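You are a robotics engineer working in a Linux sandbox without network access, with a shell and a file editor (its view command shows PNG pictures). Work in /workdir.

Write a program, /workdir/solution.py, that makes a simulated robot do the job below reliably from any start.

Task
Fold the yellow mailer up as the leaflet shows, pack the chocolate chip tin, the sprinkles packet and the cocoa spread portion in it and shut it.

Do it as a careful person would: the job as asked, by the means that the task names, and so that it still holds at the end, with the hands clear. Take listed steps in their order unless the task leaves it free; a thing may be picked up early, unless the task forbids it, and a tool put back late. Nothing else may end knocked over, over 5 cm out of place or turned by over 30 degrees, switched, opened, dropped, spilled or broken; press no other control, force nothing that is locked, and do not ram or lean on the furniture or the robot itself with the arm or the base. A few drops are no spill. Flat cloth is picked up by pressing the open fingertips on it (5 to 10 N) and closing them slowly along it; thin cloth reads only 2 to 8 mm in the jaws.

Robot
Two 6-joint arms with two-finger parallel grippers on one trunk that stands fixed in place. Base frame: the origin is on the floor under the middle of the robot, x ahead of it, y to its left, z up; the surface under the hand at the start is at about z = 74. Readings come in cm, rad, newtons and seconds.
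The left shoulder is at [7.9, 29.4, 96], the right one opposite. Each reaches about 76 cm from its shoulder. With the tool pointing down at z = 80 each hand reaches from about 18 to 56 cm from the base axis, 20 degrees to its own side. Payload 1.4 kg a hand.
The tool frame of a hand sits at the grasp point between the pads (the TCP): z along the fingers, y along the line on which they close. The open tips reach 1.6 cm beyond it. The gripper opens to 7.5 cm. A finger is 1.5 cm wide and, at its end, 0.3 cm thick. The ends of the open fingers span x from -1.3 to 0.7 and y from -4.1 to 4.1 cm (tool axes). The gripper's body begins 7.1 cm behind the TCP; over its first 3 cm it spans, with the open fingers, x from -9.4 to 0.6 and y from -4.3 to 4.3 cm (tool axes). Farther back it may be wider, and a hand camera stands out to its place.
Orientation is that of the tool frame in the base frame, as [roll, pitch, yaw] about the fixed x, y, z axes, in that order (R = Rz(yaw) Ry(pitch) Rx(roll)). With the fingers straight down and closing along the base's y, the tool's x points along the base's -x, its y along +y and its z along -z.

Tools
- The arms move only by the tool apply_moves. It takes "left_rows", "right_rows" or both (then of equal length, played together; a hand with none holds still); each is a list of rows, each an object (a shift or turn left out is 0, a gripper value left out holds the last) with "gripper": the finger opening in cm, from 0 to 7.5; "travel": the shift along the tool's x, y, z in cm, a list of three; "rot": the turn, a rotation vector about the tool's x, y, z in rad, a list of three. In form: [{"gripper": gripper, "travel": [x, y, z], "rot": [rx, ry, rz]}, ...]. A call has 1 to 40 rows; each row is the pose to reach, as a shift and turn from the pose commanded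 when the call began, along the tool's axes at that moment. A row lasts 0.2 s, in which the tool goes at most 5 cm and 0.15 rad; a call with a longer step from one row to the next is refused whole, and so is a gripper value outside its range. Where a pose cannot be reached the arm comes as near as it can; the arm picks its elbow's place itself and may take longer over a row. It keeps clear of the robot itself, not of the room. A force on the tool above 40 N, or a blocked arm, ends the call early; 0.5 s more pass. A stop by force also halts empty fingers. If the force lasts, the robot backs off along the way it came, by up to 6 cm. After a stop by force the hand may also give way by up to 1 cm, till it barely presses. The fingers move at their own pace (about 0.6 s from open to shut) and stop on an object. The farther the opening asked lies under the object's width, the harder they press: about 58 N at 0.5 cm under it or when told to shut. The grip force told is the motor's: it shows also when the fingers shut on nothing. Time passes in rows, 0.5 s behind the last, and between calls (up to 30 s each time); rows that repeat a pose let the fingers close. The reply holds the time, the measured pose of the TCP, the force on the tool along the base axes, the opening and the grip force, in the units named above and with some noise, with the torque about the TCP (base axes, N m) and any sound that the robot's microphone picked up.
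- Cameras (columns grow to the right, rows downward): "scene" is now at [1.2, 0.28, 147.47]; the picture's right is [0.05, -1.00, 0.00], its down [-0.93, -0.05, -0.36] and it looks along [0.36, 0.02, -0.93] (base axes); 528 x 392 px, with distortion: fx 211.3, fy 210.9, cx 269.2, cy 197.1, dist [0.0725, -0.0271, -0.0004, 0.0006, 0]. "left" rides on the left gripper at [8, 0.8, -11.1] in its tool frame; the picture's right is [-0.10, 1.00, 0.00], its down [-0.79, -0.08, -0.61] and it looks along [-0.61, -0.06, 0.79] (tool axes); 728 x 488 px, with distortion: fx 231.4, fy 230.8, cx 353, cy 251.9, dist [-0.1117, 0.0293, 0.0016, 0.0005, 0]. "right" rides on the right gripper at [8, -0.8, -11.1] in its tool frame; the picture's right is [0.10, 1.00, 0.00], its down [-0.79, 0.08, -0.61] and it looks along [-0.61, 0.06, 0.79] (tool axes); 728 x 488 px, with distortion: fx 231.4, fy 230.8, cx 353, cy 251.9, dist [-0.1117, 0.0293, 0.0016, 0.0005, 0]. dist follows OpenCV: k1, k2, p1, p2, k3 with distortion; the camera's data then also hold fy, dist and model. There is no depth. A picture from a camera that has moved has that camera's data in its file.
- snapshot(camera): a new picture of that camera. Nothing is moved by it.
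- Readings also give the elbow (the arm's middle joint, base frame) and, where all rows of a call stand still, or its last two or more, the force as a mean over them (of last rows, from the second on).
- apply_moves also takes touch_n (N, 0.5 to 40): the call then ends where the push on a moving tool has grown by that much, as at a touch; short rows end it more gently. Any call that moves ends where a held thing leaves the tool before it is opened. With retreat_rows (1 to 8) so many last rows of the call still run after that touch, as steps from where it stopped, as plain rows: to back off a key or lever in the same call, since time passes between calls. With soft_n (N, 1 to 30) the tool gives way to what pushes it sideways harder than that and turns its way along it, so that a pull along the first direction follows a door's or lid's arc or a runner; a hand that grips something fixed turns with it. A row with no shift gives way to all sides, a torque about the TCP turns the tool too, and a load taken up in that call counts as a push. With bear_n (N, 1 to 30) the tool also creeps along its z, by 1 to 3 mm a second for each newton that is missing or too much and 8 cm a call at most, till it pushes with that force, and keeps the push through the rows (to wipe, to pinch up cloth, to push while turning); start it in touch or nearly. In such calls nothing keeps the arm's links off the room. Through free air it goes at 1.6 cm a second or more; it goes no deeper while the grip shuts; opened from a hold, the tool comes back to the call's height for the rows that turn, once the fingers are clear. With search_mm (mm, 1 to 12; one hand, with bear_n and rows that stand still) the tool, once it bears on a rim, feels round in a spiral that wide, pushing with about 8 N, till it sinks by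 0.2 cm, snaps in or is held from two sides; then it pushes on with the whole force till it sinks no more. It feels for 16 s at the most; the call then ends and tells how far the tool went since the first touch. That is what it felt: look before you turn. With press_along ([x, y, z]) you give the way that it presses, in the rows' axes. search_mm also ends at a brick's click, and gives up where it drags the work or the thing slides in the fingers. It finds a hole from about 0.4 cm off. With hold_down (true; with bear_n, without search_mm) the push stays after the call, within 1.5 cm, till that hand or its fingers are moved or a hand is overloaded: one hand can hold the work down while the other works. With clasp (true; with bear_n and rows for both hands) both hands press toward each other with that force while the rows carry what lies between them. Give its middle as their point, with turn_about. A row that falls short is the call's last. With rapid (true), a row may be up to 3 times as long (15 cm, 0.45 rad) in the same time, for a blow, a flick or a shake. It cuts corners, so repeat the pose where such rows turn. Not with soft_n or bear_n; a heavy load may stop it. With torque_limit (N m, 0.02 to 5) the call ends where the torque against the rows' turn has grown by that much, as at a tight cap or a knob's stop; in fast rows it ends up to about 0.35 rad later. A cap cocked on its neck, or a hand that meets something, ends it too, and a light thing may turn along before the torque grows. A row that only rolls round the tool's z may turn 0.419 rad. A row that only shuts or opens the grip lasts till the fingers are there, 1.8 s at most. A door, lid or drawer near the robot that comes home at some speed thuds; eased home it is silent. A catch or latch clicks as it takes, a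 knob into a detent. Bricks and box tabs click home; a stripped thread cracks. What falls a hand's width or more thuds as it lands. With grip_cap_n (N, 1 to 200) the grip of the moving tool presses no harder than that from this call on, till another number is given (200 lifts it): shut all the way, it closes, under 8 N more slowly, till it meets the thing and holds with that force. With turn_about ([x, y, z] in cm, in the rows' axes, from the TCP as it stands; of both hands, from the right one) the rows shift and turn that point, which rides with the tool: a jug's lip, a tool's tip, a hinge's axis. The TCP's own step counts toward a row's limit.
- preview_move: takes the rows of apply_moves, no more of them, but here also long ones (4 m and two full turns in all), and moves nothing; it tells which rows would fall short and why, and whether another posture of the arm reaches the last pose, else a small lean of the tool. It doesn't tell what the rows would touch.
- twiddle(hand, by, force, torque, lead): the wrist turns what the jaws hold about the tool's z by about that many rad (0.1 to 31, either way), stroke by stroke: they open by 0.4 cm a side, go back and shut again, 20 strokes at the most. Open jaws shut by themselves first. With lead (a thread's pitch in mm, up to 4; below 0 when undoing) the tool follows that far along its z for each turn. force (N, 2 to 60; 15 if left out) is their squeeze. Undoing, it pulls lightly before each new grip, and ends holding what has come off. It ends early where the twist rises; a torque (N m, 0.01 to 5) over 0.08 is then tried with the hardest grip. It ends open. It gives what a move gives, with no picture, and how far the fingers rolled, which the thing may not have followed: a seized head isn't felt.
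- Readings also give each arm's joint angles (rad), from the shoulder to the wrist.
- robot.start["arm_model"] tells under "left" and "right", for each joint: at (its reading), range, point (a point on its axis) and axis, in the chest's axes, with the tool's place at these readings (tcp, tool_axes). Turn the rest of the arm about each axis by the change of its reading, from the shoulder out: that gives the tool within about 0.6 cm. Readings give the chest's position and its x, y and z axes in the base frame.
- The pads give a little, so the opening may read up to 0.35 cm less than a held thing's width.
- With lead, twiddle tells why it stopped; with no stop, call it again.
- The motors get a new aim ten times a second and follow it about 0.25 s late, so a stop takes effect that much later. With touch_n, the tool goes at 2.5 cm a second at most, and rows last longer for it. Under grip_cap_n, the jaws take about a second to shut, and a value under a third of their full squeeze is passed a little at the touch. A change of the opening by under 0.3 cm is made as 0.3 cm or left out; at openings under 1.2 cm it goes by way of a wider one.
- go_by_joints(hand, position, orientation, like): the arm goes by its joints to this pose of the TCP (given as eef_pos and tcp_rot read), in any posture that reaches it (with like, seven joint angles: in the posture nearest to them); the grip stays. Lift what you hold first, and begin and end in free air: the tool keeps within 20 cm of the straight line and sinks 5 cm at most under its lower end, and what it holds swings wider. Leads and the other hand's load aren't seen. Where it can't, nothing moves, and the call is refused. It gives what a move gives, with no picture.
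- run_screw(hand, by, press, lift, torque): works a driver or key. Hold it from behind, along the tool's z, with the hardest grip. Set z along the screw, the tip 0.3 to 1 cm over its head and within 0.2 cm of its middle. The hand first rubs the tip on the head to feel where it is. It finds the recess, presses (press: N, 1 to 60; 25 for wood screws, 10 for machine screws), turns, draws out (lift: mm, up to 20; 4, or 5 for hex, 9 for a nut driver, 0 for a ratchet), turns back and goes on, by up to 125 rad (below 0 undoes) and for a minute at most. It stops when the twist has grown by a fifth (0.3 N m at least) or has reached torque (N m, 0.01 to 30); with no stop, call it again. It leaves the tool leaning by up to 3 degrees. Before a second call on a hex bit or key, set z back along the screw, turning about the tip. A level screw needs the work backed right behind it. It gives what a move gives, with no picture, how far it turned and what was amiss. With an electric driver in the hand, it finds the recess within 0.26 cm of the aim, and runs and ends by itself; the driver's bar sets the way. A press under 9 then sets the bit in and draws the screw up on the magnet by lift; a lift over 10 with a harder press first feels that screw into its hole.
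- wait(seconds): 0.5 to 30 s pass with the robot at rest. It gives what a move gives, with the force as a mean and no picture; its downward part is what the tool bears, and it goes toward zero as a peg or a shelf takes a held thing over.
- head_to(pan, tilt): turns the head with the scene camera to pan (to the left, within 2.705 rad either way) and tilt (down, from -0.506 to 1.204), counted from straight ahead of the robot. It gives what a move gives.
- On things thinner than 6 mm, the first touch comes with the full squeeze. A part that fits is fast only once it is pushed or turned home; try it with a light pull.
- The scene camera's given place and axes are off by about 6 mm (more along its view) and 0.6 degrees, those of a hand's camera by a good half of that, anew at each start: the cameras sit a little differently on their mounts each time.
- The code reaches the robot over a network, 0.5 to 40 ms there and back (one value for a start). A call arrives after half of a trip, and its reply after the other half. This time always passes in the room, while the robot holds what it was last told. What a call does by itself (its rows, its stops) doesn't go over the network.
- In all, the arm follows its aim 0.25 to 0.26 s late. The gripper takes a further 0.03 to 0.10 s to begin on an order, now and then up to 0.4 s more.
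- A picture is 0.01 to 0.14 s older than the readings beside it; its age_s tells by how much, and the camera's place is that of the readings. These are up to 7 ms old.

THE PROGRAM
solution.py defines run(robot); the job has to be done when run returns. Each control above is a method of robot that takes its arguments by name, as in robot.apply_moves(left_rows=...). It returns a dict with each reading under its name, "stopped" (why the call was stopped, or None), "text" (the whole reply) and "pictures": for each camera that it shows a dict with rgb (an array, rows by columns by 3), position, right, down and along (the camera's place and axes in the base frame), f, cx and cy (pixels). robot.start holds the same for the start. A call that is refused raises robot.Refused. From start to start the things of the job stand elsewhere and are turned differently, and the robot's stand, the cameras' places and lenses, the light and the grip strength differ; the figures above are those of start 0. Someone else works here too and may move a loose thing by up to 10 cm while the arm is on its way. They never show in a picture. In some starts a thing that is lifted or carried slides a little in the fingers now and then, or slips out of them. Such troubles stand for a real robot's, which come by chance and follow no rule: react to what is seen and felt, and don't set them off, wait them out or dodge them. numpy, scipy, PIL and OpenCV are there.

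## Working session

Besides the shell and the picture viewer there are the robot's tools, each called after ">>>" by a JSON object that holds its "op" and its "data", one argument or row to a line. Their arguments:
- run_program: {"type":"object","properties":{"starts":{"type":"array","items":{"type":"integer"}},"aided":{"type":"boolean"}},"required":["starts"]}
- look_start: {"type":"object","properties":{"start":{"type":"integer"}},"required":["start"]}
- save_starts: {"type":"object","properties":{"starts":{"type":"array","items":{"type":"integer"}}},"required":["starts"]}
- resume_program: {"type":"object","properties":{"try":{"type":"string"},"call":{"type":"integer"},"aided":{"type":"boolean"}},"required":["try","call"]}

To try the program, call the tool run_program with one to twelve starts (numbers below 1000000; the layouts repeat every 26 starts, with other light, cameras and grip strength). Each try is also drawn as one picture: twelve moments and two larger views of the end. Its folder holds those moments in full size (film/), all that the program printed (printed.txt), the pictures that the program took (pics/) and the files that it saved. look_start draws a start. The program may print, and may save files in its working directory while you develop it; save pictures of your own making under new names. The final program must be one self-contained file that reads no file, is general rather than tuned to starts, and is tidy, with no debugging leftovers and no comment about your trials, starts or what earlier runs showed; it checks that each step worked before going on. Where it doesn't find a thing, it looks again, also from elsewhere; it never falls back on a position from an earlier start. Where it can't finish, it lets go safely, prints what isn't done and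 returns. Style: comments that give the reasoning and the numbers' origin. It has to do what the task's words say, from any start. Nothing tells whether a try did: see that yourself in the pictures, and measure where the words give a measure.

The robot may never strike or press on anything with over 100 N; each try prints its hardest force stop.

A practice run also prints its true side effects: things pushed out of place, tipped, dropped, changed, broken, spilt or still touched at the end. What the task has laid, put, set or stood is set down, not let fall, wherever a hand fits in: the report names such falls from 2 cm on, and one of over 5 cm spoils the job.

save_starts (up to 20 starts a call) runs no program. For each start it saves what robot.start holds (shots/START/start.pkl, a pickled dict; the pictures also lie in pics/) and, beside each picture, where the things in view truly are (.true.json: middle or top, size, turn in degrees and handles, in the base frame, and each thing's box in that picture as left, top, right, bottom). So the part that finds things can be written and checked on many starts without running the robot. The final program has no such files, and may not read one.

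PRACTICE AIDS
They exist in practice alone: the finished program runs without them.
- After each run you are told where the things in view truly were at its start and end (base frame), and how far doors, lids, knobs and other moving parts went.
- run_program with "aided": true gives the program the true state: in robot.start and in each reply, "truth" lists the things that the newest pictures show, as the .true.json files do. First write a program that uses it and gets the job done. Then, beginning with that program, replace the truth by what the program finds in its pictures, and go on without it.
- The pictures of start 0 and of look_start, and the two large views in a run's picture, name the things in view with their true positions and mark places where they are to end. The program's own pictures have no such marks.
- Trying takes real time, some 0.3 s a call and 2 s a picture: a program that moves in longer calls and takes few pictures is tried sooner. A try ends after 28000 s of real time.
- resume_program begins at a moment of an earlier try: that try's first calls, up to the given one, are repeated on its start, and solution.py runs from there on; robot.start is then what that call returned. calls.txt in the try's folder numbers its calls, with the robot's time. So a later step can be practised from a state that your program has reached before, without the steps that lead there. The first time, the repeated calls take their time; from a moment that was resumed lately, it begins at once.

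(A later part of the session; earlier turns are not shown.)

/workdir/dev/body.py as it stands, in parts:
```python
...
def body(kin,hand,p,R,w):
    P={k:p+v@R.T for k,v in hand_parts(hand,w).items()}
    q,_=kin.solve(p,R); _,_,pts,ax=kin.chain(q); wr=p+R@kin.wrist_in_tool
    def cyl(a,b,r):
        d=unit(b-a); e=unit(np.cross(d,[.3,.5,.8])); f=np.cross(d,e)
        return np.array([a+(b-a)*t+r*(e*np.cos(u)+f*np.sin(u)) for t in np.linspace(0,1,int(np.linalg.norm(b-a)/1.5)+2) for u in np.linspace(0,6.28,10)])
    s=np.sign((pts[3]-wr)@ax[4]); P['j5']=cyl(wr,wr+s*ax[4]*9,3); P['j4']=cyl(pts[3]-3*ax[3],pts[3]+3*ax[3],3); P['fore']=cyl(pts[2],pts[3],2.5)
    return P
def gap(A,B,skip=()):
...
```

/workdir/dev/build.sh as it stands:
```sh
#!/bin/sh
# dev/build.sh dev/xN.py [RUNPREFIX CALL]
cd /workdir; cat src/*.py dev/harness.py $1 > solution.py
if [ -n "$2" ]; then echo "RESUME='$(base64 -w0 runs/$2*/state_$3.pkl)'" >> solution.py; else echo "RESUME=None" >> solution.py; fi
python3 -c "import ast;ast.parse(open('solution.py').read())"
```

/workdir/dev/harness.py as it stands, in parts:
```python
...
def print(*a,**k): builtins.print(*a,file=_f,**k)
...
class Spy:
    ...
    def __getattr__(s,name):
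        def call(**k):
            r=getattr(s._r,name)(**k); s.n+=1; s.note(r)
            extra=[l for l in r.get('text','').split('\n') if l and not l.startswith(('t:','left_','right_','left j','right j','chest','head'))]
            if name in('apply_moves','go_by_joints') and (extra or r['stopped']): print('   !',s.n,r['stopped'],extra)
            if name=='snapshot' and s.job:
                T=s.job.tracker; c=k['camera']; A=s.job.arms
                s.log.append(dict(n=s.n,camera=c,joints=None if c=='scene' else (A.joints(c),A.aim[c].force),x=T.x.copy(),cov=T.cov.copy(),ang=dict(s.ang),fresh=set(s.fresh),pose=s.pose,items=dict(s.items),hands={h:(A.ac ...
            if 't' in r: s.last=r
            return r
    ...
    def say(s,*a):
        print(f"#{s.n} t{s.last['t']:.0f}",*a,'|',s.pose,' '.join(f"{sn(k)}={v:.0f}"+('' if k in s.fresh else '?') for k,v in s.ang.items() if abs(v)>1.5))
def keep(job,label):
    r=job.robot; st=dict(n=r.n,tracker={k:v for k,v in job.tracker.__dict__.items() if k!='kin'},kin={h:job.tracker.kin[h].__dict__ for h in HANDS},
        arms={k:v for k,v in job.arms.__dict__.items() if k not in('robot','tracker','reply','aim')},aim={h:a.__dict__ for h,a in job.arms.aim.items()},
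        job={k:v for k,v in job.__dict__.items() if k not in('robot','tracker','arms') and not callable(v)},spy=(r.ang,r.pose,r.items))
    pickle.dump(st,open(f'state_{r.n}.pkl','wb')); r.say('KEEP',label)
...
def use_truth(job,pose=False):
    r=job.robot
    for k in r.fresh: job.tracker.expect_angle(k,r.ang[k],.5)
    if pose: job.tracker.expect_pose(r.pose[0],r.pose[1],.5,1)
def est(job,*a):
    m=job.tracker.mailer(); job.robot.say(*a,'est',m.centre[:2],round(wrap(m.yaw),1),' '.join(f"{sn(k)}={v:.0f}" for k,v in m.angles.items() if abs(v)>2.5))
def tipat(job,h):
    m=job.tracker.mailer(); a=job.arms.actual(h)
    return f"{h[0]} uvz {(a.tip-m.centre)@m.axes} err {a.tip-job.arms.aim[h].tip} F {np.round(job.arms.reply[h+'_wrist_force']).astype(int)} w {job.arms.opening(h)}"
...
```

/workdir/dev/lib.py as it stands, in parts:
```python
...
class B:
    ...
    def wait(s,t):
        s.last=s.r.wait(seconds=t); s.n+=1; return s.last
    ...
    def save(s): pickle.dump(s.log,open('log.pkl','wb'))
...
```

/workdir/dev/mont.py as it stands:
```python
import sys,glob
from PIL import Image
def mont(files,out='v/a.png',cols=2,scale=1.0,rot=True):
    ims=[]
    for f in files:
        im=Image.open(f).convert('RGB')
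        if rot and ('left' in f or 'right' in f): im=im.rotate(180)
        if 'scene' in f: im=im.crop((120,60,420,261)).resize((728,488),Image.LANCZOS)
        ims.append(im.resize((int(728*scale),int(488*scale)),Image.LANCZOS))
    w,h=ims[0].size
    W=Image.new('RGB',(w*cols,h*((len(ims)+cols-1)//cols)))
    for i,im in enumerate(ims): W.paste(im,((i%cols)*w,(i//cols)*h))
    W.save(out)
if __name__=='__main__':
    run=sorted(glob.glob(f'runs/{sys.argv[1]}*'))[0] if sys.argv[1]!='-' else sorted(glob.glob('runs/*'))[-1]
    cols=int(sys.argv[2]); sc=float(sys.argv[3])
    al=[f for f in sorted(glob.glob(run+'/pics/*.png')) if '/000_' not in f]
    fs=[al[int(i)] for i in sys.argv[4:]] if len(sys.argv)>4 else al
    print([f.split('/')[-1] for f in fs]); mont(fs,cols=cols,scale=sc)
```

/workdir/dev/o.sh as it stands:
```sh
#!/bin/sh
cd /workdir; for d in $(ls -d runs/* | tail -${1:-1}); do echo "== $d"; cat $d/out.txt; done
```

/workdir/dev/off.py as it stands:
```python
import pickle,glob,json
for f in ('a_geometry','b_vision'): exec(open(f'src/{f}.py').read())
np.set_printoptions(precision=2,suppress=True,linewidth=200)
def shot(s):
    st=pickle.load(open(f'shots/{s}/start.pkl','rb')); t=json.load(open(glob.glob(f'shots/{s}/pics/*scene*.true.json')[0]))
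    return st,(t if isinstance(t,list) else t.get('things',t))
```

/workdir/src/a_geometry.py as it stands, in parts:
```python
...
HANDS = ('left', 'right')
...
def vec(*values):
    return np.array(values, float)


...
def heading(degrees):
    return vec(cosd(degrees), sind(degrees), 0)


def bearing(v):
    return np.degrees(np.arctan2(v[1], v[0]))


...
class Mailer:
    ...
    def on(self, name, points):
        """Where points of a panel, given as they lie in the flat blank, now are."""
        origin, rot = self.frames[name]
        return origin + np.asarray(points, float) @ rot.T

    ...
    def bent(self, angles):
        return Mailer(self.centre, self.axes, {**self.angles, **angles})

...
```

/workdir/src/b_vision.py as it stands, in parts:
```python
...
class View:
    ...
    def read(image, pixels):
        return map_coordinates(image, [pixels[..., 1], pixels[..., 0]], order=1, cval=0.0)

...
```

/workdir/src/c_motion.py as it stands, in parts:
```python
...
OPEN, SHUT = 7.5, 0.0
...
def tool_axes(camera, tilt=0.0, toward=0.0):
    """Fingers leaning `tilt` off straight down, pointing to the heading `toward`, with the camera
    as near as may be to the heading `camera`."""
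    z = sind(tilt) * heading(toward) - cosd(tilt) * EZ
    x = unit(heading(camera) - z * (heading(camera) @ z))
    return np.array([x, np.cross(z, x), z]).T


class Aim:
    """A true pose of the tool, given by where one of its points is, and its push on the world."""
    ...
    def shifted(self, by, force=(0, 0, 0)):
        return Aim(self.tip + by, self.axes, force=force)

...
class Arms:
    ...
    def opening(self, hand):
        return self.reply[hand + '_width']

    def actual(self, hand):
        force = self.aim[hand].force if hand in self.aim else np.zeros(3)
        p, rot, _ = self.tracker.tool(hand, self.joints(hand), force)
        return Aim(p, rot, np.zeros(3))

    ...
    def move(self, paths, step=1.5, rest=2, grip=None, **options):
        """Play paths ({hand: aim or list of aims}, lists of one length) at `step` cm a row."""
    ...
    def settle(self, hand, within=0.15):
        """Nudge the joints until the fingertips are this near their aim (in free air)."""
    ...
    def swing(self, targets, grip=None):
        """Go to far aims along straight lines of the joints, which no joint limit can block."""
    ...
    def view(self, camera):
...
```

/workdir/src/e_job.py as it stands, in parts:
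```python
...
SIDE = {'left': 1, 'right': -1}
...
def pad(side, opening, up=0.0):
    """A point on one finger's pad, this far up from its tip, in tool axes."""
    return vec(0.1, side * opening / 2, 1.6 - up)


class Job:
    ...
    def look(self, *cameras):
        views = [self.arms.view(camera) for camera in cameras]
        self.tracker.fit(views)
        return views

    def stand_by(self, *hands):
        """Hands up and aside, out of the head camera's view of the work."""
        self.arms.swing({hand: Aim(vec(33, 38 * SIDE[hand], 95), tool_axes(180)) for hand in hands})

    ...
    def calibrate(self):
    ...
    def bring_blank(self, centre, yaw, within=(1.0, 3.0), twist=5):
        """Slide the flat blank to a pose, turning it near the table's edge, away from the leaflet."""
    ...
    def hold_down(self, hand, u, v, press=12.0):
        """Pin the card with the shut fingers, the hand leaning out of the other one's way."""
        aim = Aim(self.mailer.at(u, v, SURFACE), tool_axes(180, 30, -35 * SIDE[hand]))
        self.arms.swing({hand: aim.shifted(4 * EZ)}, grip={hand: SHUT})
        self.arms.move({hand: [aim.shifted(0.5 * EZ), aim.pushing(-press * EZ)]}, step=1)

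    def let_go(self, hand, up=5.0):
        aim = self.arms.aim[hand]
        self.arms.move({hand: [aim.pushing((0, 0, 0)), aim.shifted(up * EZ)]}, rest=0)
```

View /workdir/v/a.png

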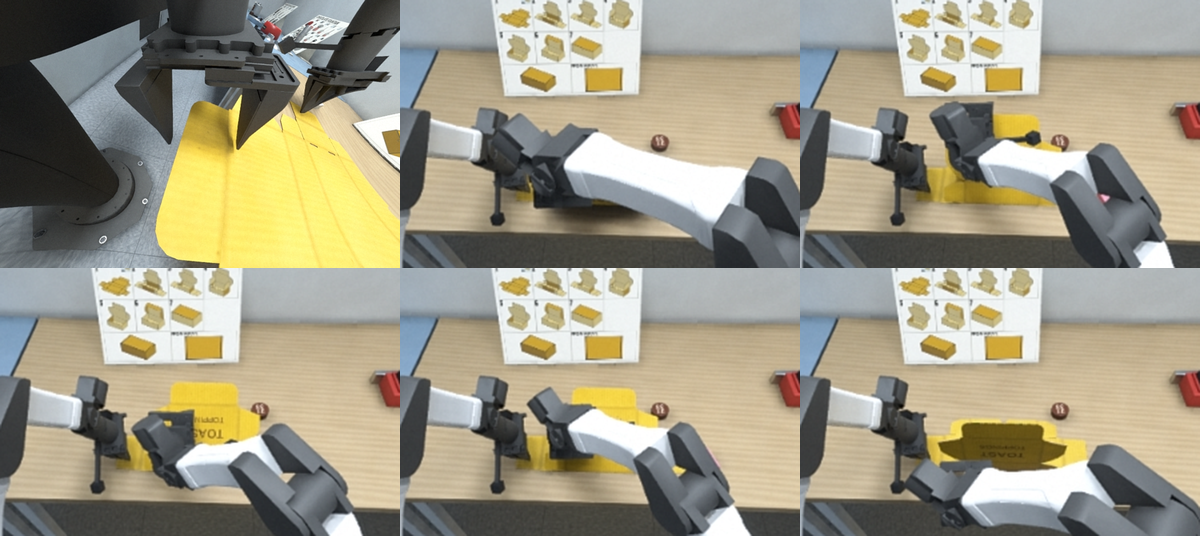

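```bash
cd /workdir
cat > dev/x6.py <<'E'
def trial(job):
    A,T,r=job.arms,job.tracker,job.robot
    job.calibrate(); est(job,'cal edge',job.edge)
    job.bring_blank(vec(job.edge-2.2+11.5,0,0),-90,(.5,3),4); keep(job,'O1'); est(job)
    job.hold_down('left',-18.5,1.5)
    h='right'; m=job.mailer; fwd=bearing(m.axes[:,1]); u=2.5
    R=tool_axes(fwd-90,20,fwd); near=-np.sign(R[:,1]@heading(fwd)); pt=pad(near,OPEN,1.0)
    e=m.on('front',vec(u,-11.5,0))
    A.swing({h:Aim(e+vec(0,0,8),R,pt)},grip={h:OPEN})
    A.move({h:[Aim(e+vec(-.5,0,2),R,pt),Aim(e+vec(-.5,0,0),R,pt)]},step=1); A.settle(h); job.look(h); m=job.mailer; est(job)
    def aim(a,rad,tilt,up):
        return Aim(m.bent({'front':a}).on('front',vec(u,-5.6-rad,0)),tool_axes(fwd-90,tilt,fwd),pad(near,OPEN,up))
    for seg in([(a,5.3,20,1) for a in (0,8,16,28,40,55)],[(70,4.8,25,.3),(90,4.6,30,0),(110,4.6,30,0),(130,4.6,30,0),(143,4.6,30,0)]):
        path=[aim(*x) for x in seg]
        A.move({h:path},step=1); A.view('scene'); r.say(seg[-1]); print(tipat(job,h))
    for t in(0,10,30,60):
        A.move({h:[aim(a,4.6,30,0) for a in(90,115,143)] if t else A.aim[h]}); A.settle(h)
        for _ in range(t//30+(t%30>0)): r.wait(seconds=min(t,30))
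        A.view(h); r.say('held',t)
        A.move({h:[aim(a,4.6,30,0) for a in(115,90,62)]}); A.view(h); r.say('rest')
    A.move({h:A.aim[h].shifted(vec(0,0,9))}); job.let_go('left'); job.stand_by(*HANDS); A.view('scene'); use_truth(job); job.look('scene'); est(job); keep(job,'front')
E
sh dev/build.sh dev/x6.py
```

```text
(no output)
```

>>> {"op": "run_program", "data": {
  "starts": [4],
  "aided": true
}}

```text
start 4: the program ran to its end; ended at 221 s after 70 calls; force stops 0; side effects: none; picture: runs/025_start4/film.png
truly, at the start (base frame, cm): yellow mailer middle [42.9, 2.3, 74.1], turned -93.0 degrees; chocolate chip tin middle [49.0, -20.5, 75.1], turned -142.0 degrees; yellow mailer inside top [43.3, 2.3, 74.2], turned -93.0 degrees; sprinkles packet middle [42.1, -30.5, 75.0], turned 30.0 degrees; cocoa spread portion middle [40.4, 35.2, 74.9], turned -142.0 degrees; yellow mailer right front ear middle [33.8, -9.0, 74.1], turned to -0.0 degrees (shut 90.0, open 0.0); yellow mailer right wall top middle [42.0, -13.5, 74.1], turned to 0.0 degrees (shut 90.0, open 0.0); yellow mailer right outer wall middle [42.2, -10.2, 74.1], turned to -0.0 degrees (shut 90.0, open 0.0); yellow mailer right inner wall middle [41.8, -16.6, 74.1], turned to 0.0 degrees (shut 90.0, open 0.0); yellow mailer left front ear middle [35.1, 14.6, 74.1], turned to -0.0 degrees (shut 90.0, open 0.0); yellow mailer front wall middle [34.3, 2.8, 74.1], turned to 0.0 degrees (shut 90.0, open 0.0); yellow mailer left outer wall middle [43.6, 14.9, 74.1], turned to -0.0 degrees (shut 90.0, open 0.0); yellow mailer left wall top middle [43.8, 18.2, 74.1], turned to 0.0 degrees (shut 90.0, open 0.0); yellow mailer left inner wall middle [44.0, 21.3,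 74.1], turned to 0.0 degrees (shut 90.0, open 0.0); yellow mailer right back ear middle [50.7, -9.9, 74.1], turned to 0.0 degrees (shut 90.0, open 0.0); yellow mailer back wall middle [51.5, 1.9, 74.1], turned to -0.0 degrees (shut 90.0, open 0.0)
truly, at the end (base frame, cm): yellow mailer middle [41.9, 0.9, 74.4], turned -70.0 degrees; chocolate chip tin middle [49.0, -20.5, 75.1], turned -142.0 degrees; yellow mailer inside top [42.3, 1.0, 74.5], turned -70.0 degrees; sprinkles packet middle [34.2, -29.9, 75.0], turned 27.0 degrees; cocoa spread portion middle [40.4, 35.2, 74.9], turned -142.0 degrees; yellow mailer left inner wall middle [35.4, 18.8, 74.1], turned to 0.2 degrees (shut 90.0, open 0.0); yellow mailer left wall top middle [36.5, 15.8, 74.1], turned to 0.2 degrees (shut 90.0, open 0.0); yellow mailer right inner wall middle [48.3, -16.9, 76.0], turned to 3.2 degrees (shut 90.0, open 0.0); yellow mailer right front ear middle [38.0, -13.1, 74.7], turned to 0.0 degrees (shut 90.0, open 0.0); yellow mailer left outer wall middle [37.6, 12.7, 74.1], turned to 0.9 degrees (shut 90.0, open 0.0); yellow mailer left back ear middle [45.8, 14.9, 74.1], turned to 0.9 degrees (shut 90.0, open 0.0); yellow mailer right wall top middle [47.3, -13.9, 75.3], turned to 3.4 degrees (shut 90.0, open 0.0); yellow mailer left front ear middle [29.9, 9.1, 74.2], turned to 0.7 degrees (shut 90.0, open 0.0); yellow mailer right outer wall middle [46.2, -10.9, 74.9], turned to 5.1 degrees (shut 90.0, open 0.0); yellow mailer left lid wing middle [54.4, 17.1, 74.1], turned to 1.3 degrees (shut 90.0, open 0.0); hand tracker middle [60.8, -60.5, 80.2], turned -90.0 degrees
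truly, parts that move: yellow mailer right front ear turns from 90 (shut) to 0 (open) degrees: -0 at the start, -0 to -0 on the way, 0 at the end; yellow mailer right wall top turns from 90 (shut) to 0 (open) degrees: 0 at the start, -0.1 to 3.5 on the way, 3.4 at the end; yellow mailer right outer wall turns from 90 (shut) to 0 (open) degrees: -0 at the start, -0.4 to 5.1 on the way, 5.1 at the end; yellow mailer right inner wall turns from 90 (shut) to 0 (open) degrees: 0 at the start, 0 to 3.3 on the way, 3.2 at the end; yellow mailer left front ear turns from 90 (shut) to 0 (open) degrees: -0 at the start, -0 to 0.7 on the way, 0.7 at the end; yellow mailer front wall turns from 90 (shut) to 0 (open) degrees: 0 at the start, 0 to 3.4 on the way, 0.9 at the end; yellow mailer left outer wall turns from 90 (shut) to 0 (open) degrees: -0 at the start, -0 to 2.2 on the way, 0.9 at the end; yellow mailer left wall top turns from 90 (shut) to 0 (open) degrees: 0 at the start, -0.1 to 5.2 on the way, 0.2 at the end
```

```bash
cd /workdir; sh dev/o.sh
```

```text
== runs/025_start4
#13 t35 cal edge 24.799999999999965 est [42.8   2.14] -93.6  | ([42.9, 2.3, 74.1], -93.0, 0) 
#21 t59 KEEP O1 | ([34.5, 0.3, 74.1], -90.0, 0) 
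#21 t59 est [34.47  0.15] -90.1  | ([34.5, 0.3, 74.1], -90.0, 0) 
#27 t74 est [34.43  0.2 ] -90.2  | ([34.5, 0.3, 74.1], -90.0, 0) 
#29 t77 (55, 5.3, 20, 1) | ([35.7, 0.5, 77.4], -87.0, 13) front=2 o-=2 t-=5 i-=6
r uvz [ 2.87 -6.14  4.06] err [-1.37 -0.37 -0.62] F [-3 -2 -1] w 7.5
#31 t80 (143, 4.6, 30, 0) | ([41.0, 0.8, 76.3], -72.0, 9) front=3 o-=2 t-=3 i-=4
r uvz [ 4.1  -0.34  3.47] err [-1.67 -1.6  -1.17] F [-3 -3  1] w 7.5
#37 t85 held 0 | ([41.8, 1.1, 76.7], -70.0, 10) front=3 t-=4 i-=4
#39 t87 rest | ([41.9, 0.9, 74.4], -70.0, 1) t+=4 o+=5 i+=3
#45 t103 held 10 | ([41.9, 0.9, 74.4], -70.0, 1) t+=4 o+=5 i+=3
#47 t105 rest | ([41.9, 0.9, 74.4], -70.0, 1) t+=4 o+=5 i+=3
#54 t141 held 30 | ([41.9, 0.9, 74.4], -70.0, 1) t+=3 o+=5 i+=3?
#56 t144 rest | ([41.9, 0.9, 74.4], -70.0, 1) t+=3 o+=5 i+=3
#63 t210 held 60 | ([41.9, 0.9, 74.4], -70.0, 1) t+=3 o+=5 i+=3
#65 t212 rest | ([41.9, 0.9, 74.4], -70.0, 1) t+=3 o+=5 i+=3
#70 t221 est [34.44  0.2 ] -90.3 o+=5 t+=3 i+=3 | ([41.9, 0.9, 74.4], -70.0, 1) t+=3 o+=5 i+=3
#70 t221 KEEP front | ([41.9, 0.9, 74.4], -70.0, 1) t+=3 o+=5 i+=3
#70 t221 end | ([41.9, 0.9, 74.4], -70.0, 1) t+=3 o+=5 i+=3
```

```bash
cd /workdir; python3 - <<'E'
s=open('src/e_job.py').read()
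s=s.replace("tool_axes(180, 30, -35 * SIDE[hand]))","tool_axes(180, 48, -75 * SIDE[hand]))")
open('src/e_job.py','w').write(s)
s=open('dev/x6.py').read()
s=s.replace("""    job.calibrate(); est(job,'cal edge',job.edge)
    job.bring_blank(vec(job.edge-2.2+11.5,0,0),-90,(.5,3),4); keep(job,'O1'); est(job)
""","").replace("-18.5,1.5","-6,2").replace("u=2.5","u=6")
s=s.replace("A.move({h:path},step=1); A.view('scene'); r.say(seg[-1]); print(tipat(job,h))","A.move({h:path},step=1); A.view('scene'); r.say(seg[-1]); print(tipat(job,h)); assert r.ang['front']>30")
open('dev/x6.py','w').write(s)
E
sh dev/build.sh dev/x6.py 025_start4 21
```

```text
(no output)
```

>>> {"op": "resume_program", "data": {
  "try": "runs/025_start4",
  "call": 21,
  "aided": true
}}

```text
start 4: the program ran to its end; ended at 80 s after 11 calls; force stops 0; side effects: tb box is still touched; picture: runs/026_start4/film.png
truly, at the start (base frame, cm): yellow mailer middle [42.9, 2.3, 74.1], turned -93.0 degrees; chocolate chip tin middle [49.0, -20.5, 75.1], turned -142.0 degrees; yellow mailer inside top [43.3, 2.3, 74.2], turned -93.0 degrees; sprinkles packet middle [42.1, -30.5, 75.0], turned 30.0 degrees; cocoa spread portion middle [40.4, 35.2, 74.9], turned -142.0 degrees; yellow mailer right front ear middle [33.8, -9.0, 74.1], turned to -0.0 degrees (shut 90.0, open 0.0); yellow mailer right wall top middle [42.0, -13.5, 74.1], turned to 0.0 degrees (shut 90.0, open 0.0); yellow mailer right outer wall middle [42.2, -10.2, 74.1], turned to -0.0 degrees (shut 90.0, open 0.0); yellow mailer right inner wall middle [41.8, -16.6, 74.1], turned to 0.0 degrees (shut 90.0, open 0.0); yellow mailer left front ear middle [35.1, 14.6, 74.1], turned to -0.0 degrees (shut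 90.0, open 0.0); yellow mailer front wall middle [34.3, 2.8, 74.1], turned to 0.0 degrees (shut 90.0, open 0.0); yellow mailer left outer wall middle [43.6, 14.9, 74.1], turned to -0.0 degrees (shut 90.0, open 0.0); yellow mailer left wall top middle [43.8, 18.2, 74.1], turned to 0.0 degrees (shut 90.0, open 0.0); yellow mailer left inner wall middle [44.0, 21.3, 74.1], turned to 0.0 degrees (shut 90.0, open 0.0); yellow mailer right back ear middle [50.7, -9.9, 74.1], turned to 0.0 degrees (shut 90.0, open 0.0); yellow mailer back wall middle [51.5, 1.9, 74.1], turned to -0.0 degrees (shut 90.0, open 0.0)
truly, at the end (base frame, cm): yellow mailer middle [34.9, 0.1, 74.1], turned -88.0 degrees; chocolate chip tin middle [49.0, -20.5, 75.1], turned -142.0 degrees; yellow mailer inside top [35.3, 0.2, 74.2], turned -88.0 degrees; sprinkles packet middle [34.2, -29.9, 75.0], turned 27.0 degrees; cocoa spread portion middle [40.4, 35.2, 74.9], turned -142.0 degrees; yellow mailer left outer wall middle [34.4, 12.7, 74.1], turned to 0.0 degrees (shut 90.0, open 0.0); yellow mailer left wall top middle [34.3, 16.0, 74.1], turned to -0.1 degrees (shut 90.0, open 0.0); yellow mailer left back ear middle [42.9, 12.3, 74.1], turned to 0.0 degrees (shut 90.0, open 0.0); yellow mailer front wall middle [26.3, -0.2, 74.1], turned to 0.1 degrees (shut 90.0, open 0.0); yellow mailer right front ear middle [26.9, -12.0, 74.1], turned to 0.0 degrees (shut 90.0, open 0.0); yellow mailer left front ear middle [26.0, 11.6, 74.1], turned to 0.0 degrees (shut 90.0, open 0.0); yellow mailer back wall middle [43.5, 0.5, 74.1], turned to -0.0 degrees (shut 90.0, open 0.0); yellow mailer right outer wall middle [35.4, -12.4, 74.1], turned to 0.0 degrees (shut 90.0, open 0.0); yellow mailer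 left inner wall middle [34.1, 19.1, 74.1], turned to 0.1 degrees (shut 90.0, open 0.0); yellow mailer right wall top middle [35.5, -15.7, 74.1], turned to -0.1 degrees (shut 90.0, open 0.0); yellow mailer right inner wall middle [35.6, -18.9, 74.1], turned to 0.1 degrees (shut 90.0, open 0.0)
truly, parts that move: yellow mailer right front ear turns from 90 (shut) to 0 (open) degrees: -0 at the start, -0 to -0 on the way, 0 at the end; yellow mailer right wall top turns from 90 (shut) to 0 (open) degrees: 0 at the start, -0.1 to 0 on the way, -0.1 at the end; yellow mailer right outer wall turns from 90 (shut) to 0 (open) degrees: -0 at the start, -0 to -0 on the way, 0 at the end; yellow mailer right inner wall turns from 90 (shut) to 0 (open) degrees: 0 at the start, 0 to 0.1 on the way, 0.1 at the end; yellow mailer left front ear turns from 90 (shut) to 0 (open) degrees: -0 at the start, -0 to -0 on the way, 0 at the end; yellow mailer front wall turns from 90 (shut) to 0 (open) degrees: 0 at the start, 0 to 0.1 on the way, 0.1 at the end; yellow mailer left outer wall turns from 90 (shut) to 0 (open) degrees: -0 at the start, -0 to -0 on the way, 0 at the end; yellow mailer left wall top turns from 90 (shut) to 0 (open) degrees: 0 at the start, -0.1 to 0 on the way, -0.1 at the end
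```

```bash
cd /workdir; sh dev/o.sh
```

```text
== runs/026_start4
#30 t77 est [34.44  0.17] -90.1  | ([34.5, 0.3, 74.1], -90.0, 0) 
#32 t80 (55, 5.3, 20, 1) | ([34.9, 0.1, 74.1], -88.0, 0) 
r uvz [ 5.74 -4.78  4.74] err [-0.01  0.26  0.06] F [ 0  1 -2] w 7.48
Traceback (most recent call last):
  File "solution.py", line 924, in run
    try: trial(job)
         ~~~~~^^^^^
  File "solution.py", line 939, in trial
    A.move({h:path},step=1); A.view('scene'); r.say(seg[-1]); print(tipat(job,h)); assert r.ang['front']>30
                                                                                          ^^^^^^^^^^^^^^^^^
AssertionError

#32 t80 end | ([34.9, 0.1, 74.1], -88.0, 0) 
```

```bash
cd /workdir; rm -f v/a.png; python3 dev/mont.py - 2 .9; python3 - <<'E'
exec(open('dev/off.py').read())
for l in pickle.load(open('runs/026_start4/log.pkl','rb')):
    for h,(p,R,w) in l['hands'].items(): print(l['n'],h,p+R@vec(.1,0,1.6), [p+R@vec(.1,s*w/2,1.6) for s in (1,-1)] if w>1 else '')
E
tail -14 runs/026_start4/calls.txt | cut -c1-200
```

```text
['029_scene.png', '041_right.png', '043_scene.png']
30 left [35.76  6.35 73.96] 
30 right [26.32 -5.84 74.47] [array([22.81, -5.84, 73.18]), array([29.83, -5.84, 75.76])]
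32 left [35.86  6.23 74.03] 
32 right [29.65 -5.56 78.82] [array([26.13, -5.55, 77.56]), array([33.17, -5.57, 80.08])]
19 55.2 s apply_moves
20 58.9 s apply_moves
21 59.0 s snapshot
22 62.9 s apply_moves
23 65.3 s apply_moves
24 70.4 s apply_moves
25 73.2 s apply_moves
26 74.1 s apply_moves
27 75.0 s apply_moves
28 76.0 s apply_moves
29 76.9 s apply_moves
30 76.9 s snapshot
31 80.0 s apply_moves
32 80.0 s snapshot
```

View /workdir/v/a.png

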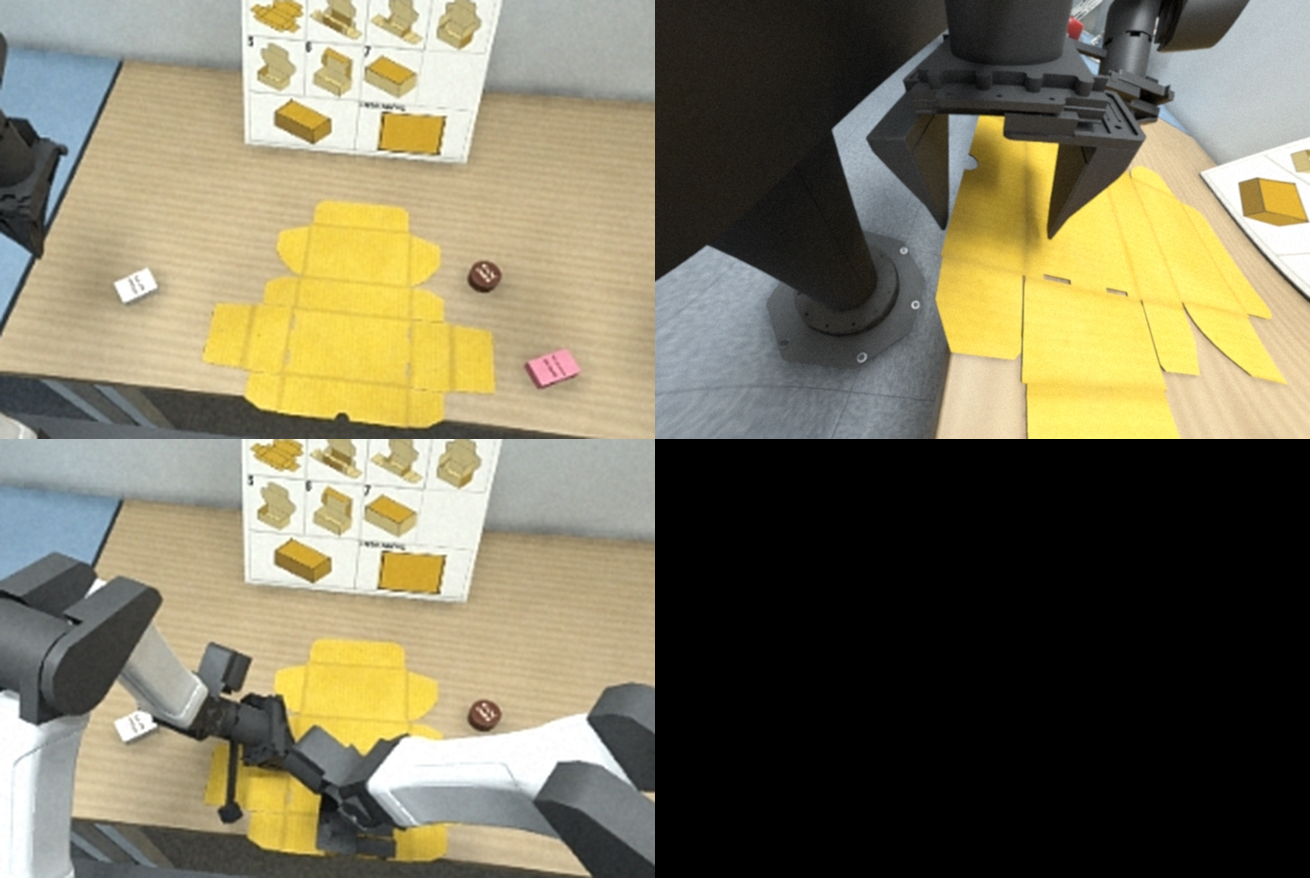

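```bash
cd /workdir
sed -i 's#cat src/\*.py dev/harness.py#cat src/*.py dev/body.py dev/harness.py#' dev/build.sh
python3 - <<'E'
s=open('dev/harness.py').read()
s=s.replace("            if name=='snapshot' and s.job:","""            if name=='apply_moves' and s.job:
                A=s.job.arms; A.reply=r; B=[body(s.job.tracker.kin[h],h,A.actual(h).p,A.actual(h).axes,A.opening(h)) for h in HANDS]; g=gap(*B)
                if g[0]<1.5: print('   hands close',s.n,float(g[0]),*g[1:])
            if name=='snapshot' and s.job:""")
open('dev/harness.py','w').write(s)
s=open('dev/x6.py').read()
s=s.replace("-6,2)","-2.5,1.5,20)").replace("u=6","u=5")
s=s.replace("""        return Aim(m.bent({'front':a}).on('front',vec(u,-5.6-rad,0)),tool_axes(fwd-90,tilt,fwd),pad(near,OPEN,up))
""","""        b=m.bent({'front':a}); F=b.frames['front'][1]@vec(0,2.5*(a<60),np.interp(a,[0,20,60,140],[0,2,1,1]))
        return Aim(b.on('front',vec(u,-5.6-rad,0)),tool_axes(fwd-90,tilt,fwd),pad(near,OPEN,up),F)
""").replace("[(a,5.3,20,1) for a in (0,8,16,28,40,55)]","[(a,5.5,20,1.2) for a in (0,8,16,28,40,55)]").replace("pad(near,OPEN,1.0)","pad(near,OPEN,1.2)")
open('dev/x6.py','w').write(s)
E
sh dev/build.sh dev/x6.py 025_start4 21
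```

```text
(no output)
```

>>> {"op": "resume_program", "data": {
  "try": "runs/025_start4",
  "call": 21,
  "aided": true
}}

```text
start 4: the program ran to its end; ended at 226 s after 53 calls; force stops 0; side effects: none; picture: runs/027_start4/film.png
truly, at the start (base frame, cm): yellow mailer middle [42.9, 2.3, 74.1], turned -93.0 degrees; chocolate chip tin middle [49.0, -20.5, 75.1], turned -142.0 degrees; yellow mailer inside top [43.3, 2.3, 74.2], turned -93.0 degrees; sprinkles packet middle [42.1, -30.5, 75.0], turned 30.0 degrees; cocoa spread portion middle [40.4, 35.2, 74.9], turned -142.0 degrees; yellow mailer right front ear middle [33.8, -9.0, 74.1], turned to -0.0 degrees (shut 90.0, open 0.0); yellow mailer right wall top middle [42.0, -13.5, 74.1], turned to 0.0 degrees (shut 90.0, open 0.0); yellow mailer right outer wall middle [42.2, -10.2, 74.1], turned to -0.0 degrees (shut 90.0, open 0.0); yellow mailer right inner wall middle [41.8, -16.6, 74.1], turned to 0.0 degrees (shut 90.0, open 0.0); yellow mailer left front ear middle [35.1, 14.6, 74.1], turned to -0.0 degrees (shut 90.0, open 0.0); yellow mailer front wall middle [34.3, 2.8, 74.1], turned to 0.0 degrees (shut 90.0, open 0.0); yellow mailer left outer wall middle [43.6, 14.9, 74.1], turned to -0.0 degrees (shut 90.0, open 0.0); yellow mailer left wall top middle [43.8, 18.2, 74.1], turned to 0.0 degrees (shut 90.0, open 0.0); yellow mailer left inner wall middle [44.0, 21.3, 74.1], turned to 0.0 degrees (shut 90.0, open 0.0); yellow mailer right back ear middle [50.7, -9.9, 74.1], turned to 0.0 degrees (shut 90.0, open 0.0); yellow mailer back wall middle [51.5, 1.9, 74.1], turned to -0.0 degrees (shut 90.0, open 0.0)
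truly, at the end (base frame, cm): yellow mailer middle [39.7, 7.3, 74.1], turned -85.0 degrees; chocolate chip tin middle [49.0, -20.5, 75.1], turned -142.0 degrees; yellow mailer inside top [40.1, 7.3, 74.2], turned -85.0 degrees; sprinkles packet middle [34.2, -29.9, 75.0], turned 27.0 degrees; cocoa spread portion middle [40.4, 35.2, 74.9], turned -142.0 degrees; yellow mailer left inner wall middle [38.1, 26.2, 74.1], turned to -0.3 degrees (shut 90.0, open 0.0); yellow mailer left wall top middle [38.3, 23.0, 74.1], turned to -0.3 degrees (shut 90.0, open 0.0); yellow mailer left front ear middle [32.7, 18.5, 76.9], turned to -0.9 degrees (shut 90.0, open 0.0); yellow mailer left outer wall middle [38.6, 19.8, 74.1], turned to 0.4 degrees (shut 90.0, open 0.0); yellow mailer left back ear middle [47.1, 19.8, 74.1], turned to 0.0 degrees (shut 90.0, open 0.0); yellow mailer right inner wall middle [41.3, -11.7, 74.1], turned to 0.0 degrees (shut 90.0, open 0.0); yellow mailer front wall middle [33.7, 6.8, 77.0], turned to 83.0 degrees (shut 90.0, open 0.0); yellow mailer left lid wing middle [55.9, 19.7, 74.1], turned to -0.0 degrees (shut 90.0, open 0.0); yellow mailer right wall top middle [41.0, -8.5, 74.1], turned to -0.2 degrees (shut 90.0, open 0.0); hand tracker middle [60.8, -60.5, 80.2], turned -90.0 degrees; yellow mailer right front ear middle [34.7, -5.0, 76.9], turned to -0.9 degrees (shut 90.0, open 0.0)
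truly, parts that move: yellow mailer right front ear turns from 90 (shut) to 0 (open) degrees: -0 at the start, -5 to -0 on the way, -0.9 at the end; yellow mailer right wall top turns from 90 (shut) to 0 (open) degrees: 0 at the start, -0.2 to 0 on the way, -0.2 at the end; yellow mailer right outer wall turns from 90 (shut) to 0 (open) degrees: -0 at the start, -0 to -0 on the way, 0 at the end; yellow mailer right inner wall turns from 90 (shut) to 0 (open) degrees: 0 at the start, 0 to 0.1 on the way, 0 at the end; yellow mailer left front ear turns from 90 (shut) to 0 (open) degrees: -0 at the start, -5 to -0 on the way, -0.9 at the end; yellow mailer front wall turns from 90 (shut) to 0 (open) degrees: 0 at the start, 0 to 140.2 on the way, 83 at the end; yellow mailer left outer wall turns from 90 (shut) to 0 (open) degrees: -0 at the start, -0 to 0.4 on the way, 0.4 at the end; yellow mailer left wall top turns from 90 (shut) to 0 (open) degrees: 0 at the start, -0.3 to 0 on the way, -0.3 at the end
```

```bash
cd /workdir; sh dev/o.sh
```

```text
== runs/027_start4
#29 t77 est [34.43  0.15] -90.1  | ([34.5, 0.3, 74.1], -90.0, 0) 
#31 t80 (55, 5.5, 20, 1.2) | ([34.6, 0.3, 74.1], -90.0, 0) front=44
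r uvz [ 5.25 -5.68  4.16] err [-0.86 -0.25 -0.5 ] F [-3 -1 -1] w 7.5
#33 t82 (143, 4.6, 30, 0) | ([34.6, 0.3, 74.1], -90.0, 0) front=137
r uvz [5.15 0.66 4.36] err [-0.66 -0.15 -0.28] F [-4 -2  2] w 7.5
#39 t88 held 0 | ([34.6, 0.3, 74.1], -90.0, 0) fe+=-3 fe-=-3 front=139
#41 t90 rest | ([34.6, 0.3, 74.1], -90.0, 0) front=80
#48 t106 held 10 | ([34.6, 0.3, 74.1], -90.0, 0) fe+=-4 fe-=-4 front=140
#50 t108 rest | ([34.6, 0.3, 74.1], -90.0, 0) front=83
#57 t145 held 30 | ([34.6, 0.3, 74.1], -89.0, 0) fe+=-4 fe-=-4 front=140
#59 t147 rest | ([34.6, 0.3, 74.1], -89.0, 0) front=83
#67 t214 held 60 | ([34.7, 0.2, 74.1], -89.0, 0) fe+=-5 fe-=-5 front=140
#69 t216 rest | ([34.7, 0.2, 74.1], -89.0, 0) front=84
#74 t226 est [34.43  0.15] -90.1 front=83 | ([39.7, 7.3, 74.1], -85.0, 0) front=83 lid=2?
#74 t226 KEEP front | ([39.7, 7.3, 74.1], -85.0, 0) front=83 lid=2?
#74 t226 end | ([39.7, 7.3, 74.1], -85.0, 0) front=83 lid=2?
```

```bash
cd /workdir; ls runs/027_start4/film; tail -6 runs/027_start4/calls.txt; python3 - <<'E'
from PIL import Image; import glob
f=sorted(glob.glob('runs/027_start4/film/*'))[-3:]
ims=[Image.open(x).convert('RGB') for x in f]; print([i.size for i in ims])
ims=[i.resize((560,int(560*i.size[1]/i.size[0]))) for i in ims]
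W=Image.new('RGB',(1680,ims[0].size[1]))
for k,i in enumerate(ims): W.paste(i,(560*k,0))
W.save('v/a.png')
E
```

```text
00_59s.png
01_66s.png
02_71s.png
03_80s.png
04_90s.png
05_95s.png
06_113s.png
07_145s.png
08_184s.png
09_226s.png
10_226s.png
11_226s.png
69 216.5 s snapshot
70 218.6 s apply_moves
71 221.0 s apply_moves
72 226.2 s apply_moves
73 226.2 s snapshot
74 226.3 s snapshot
[(640, 400), (640, 400), (640, 400)]
```

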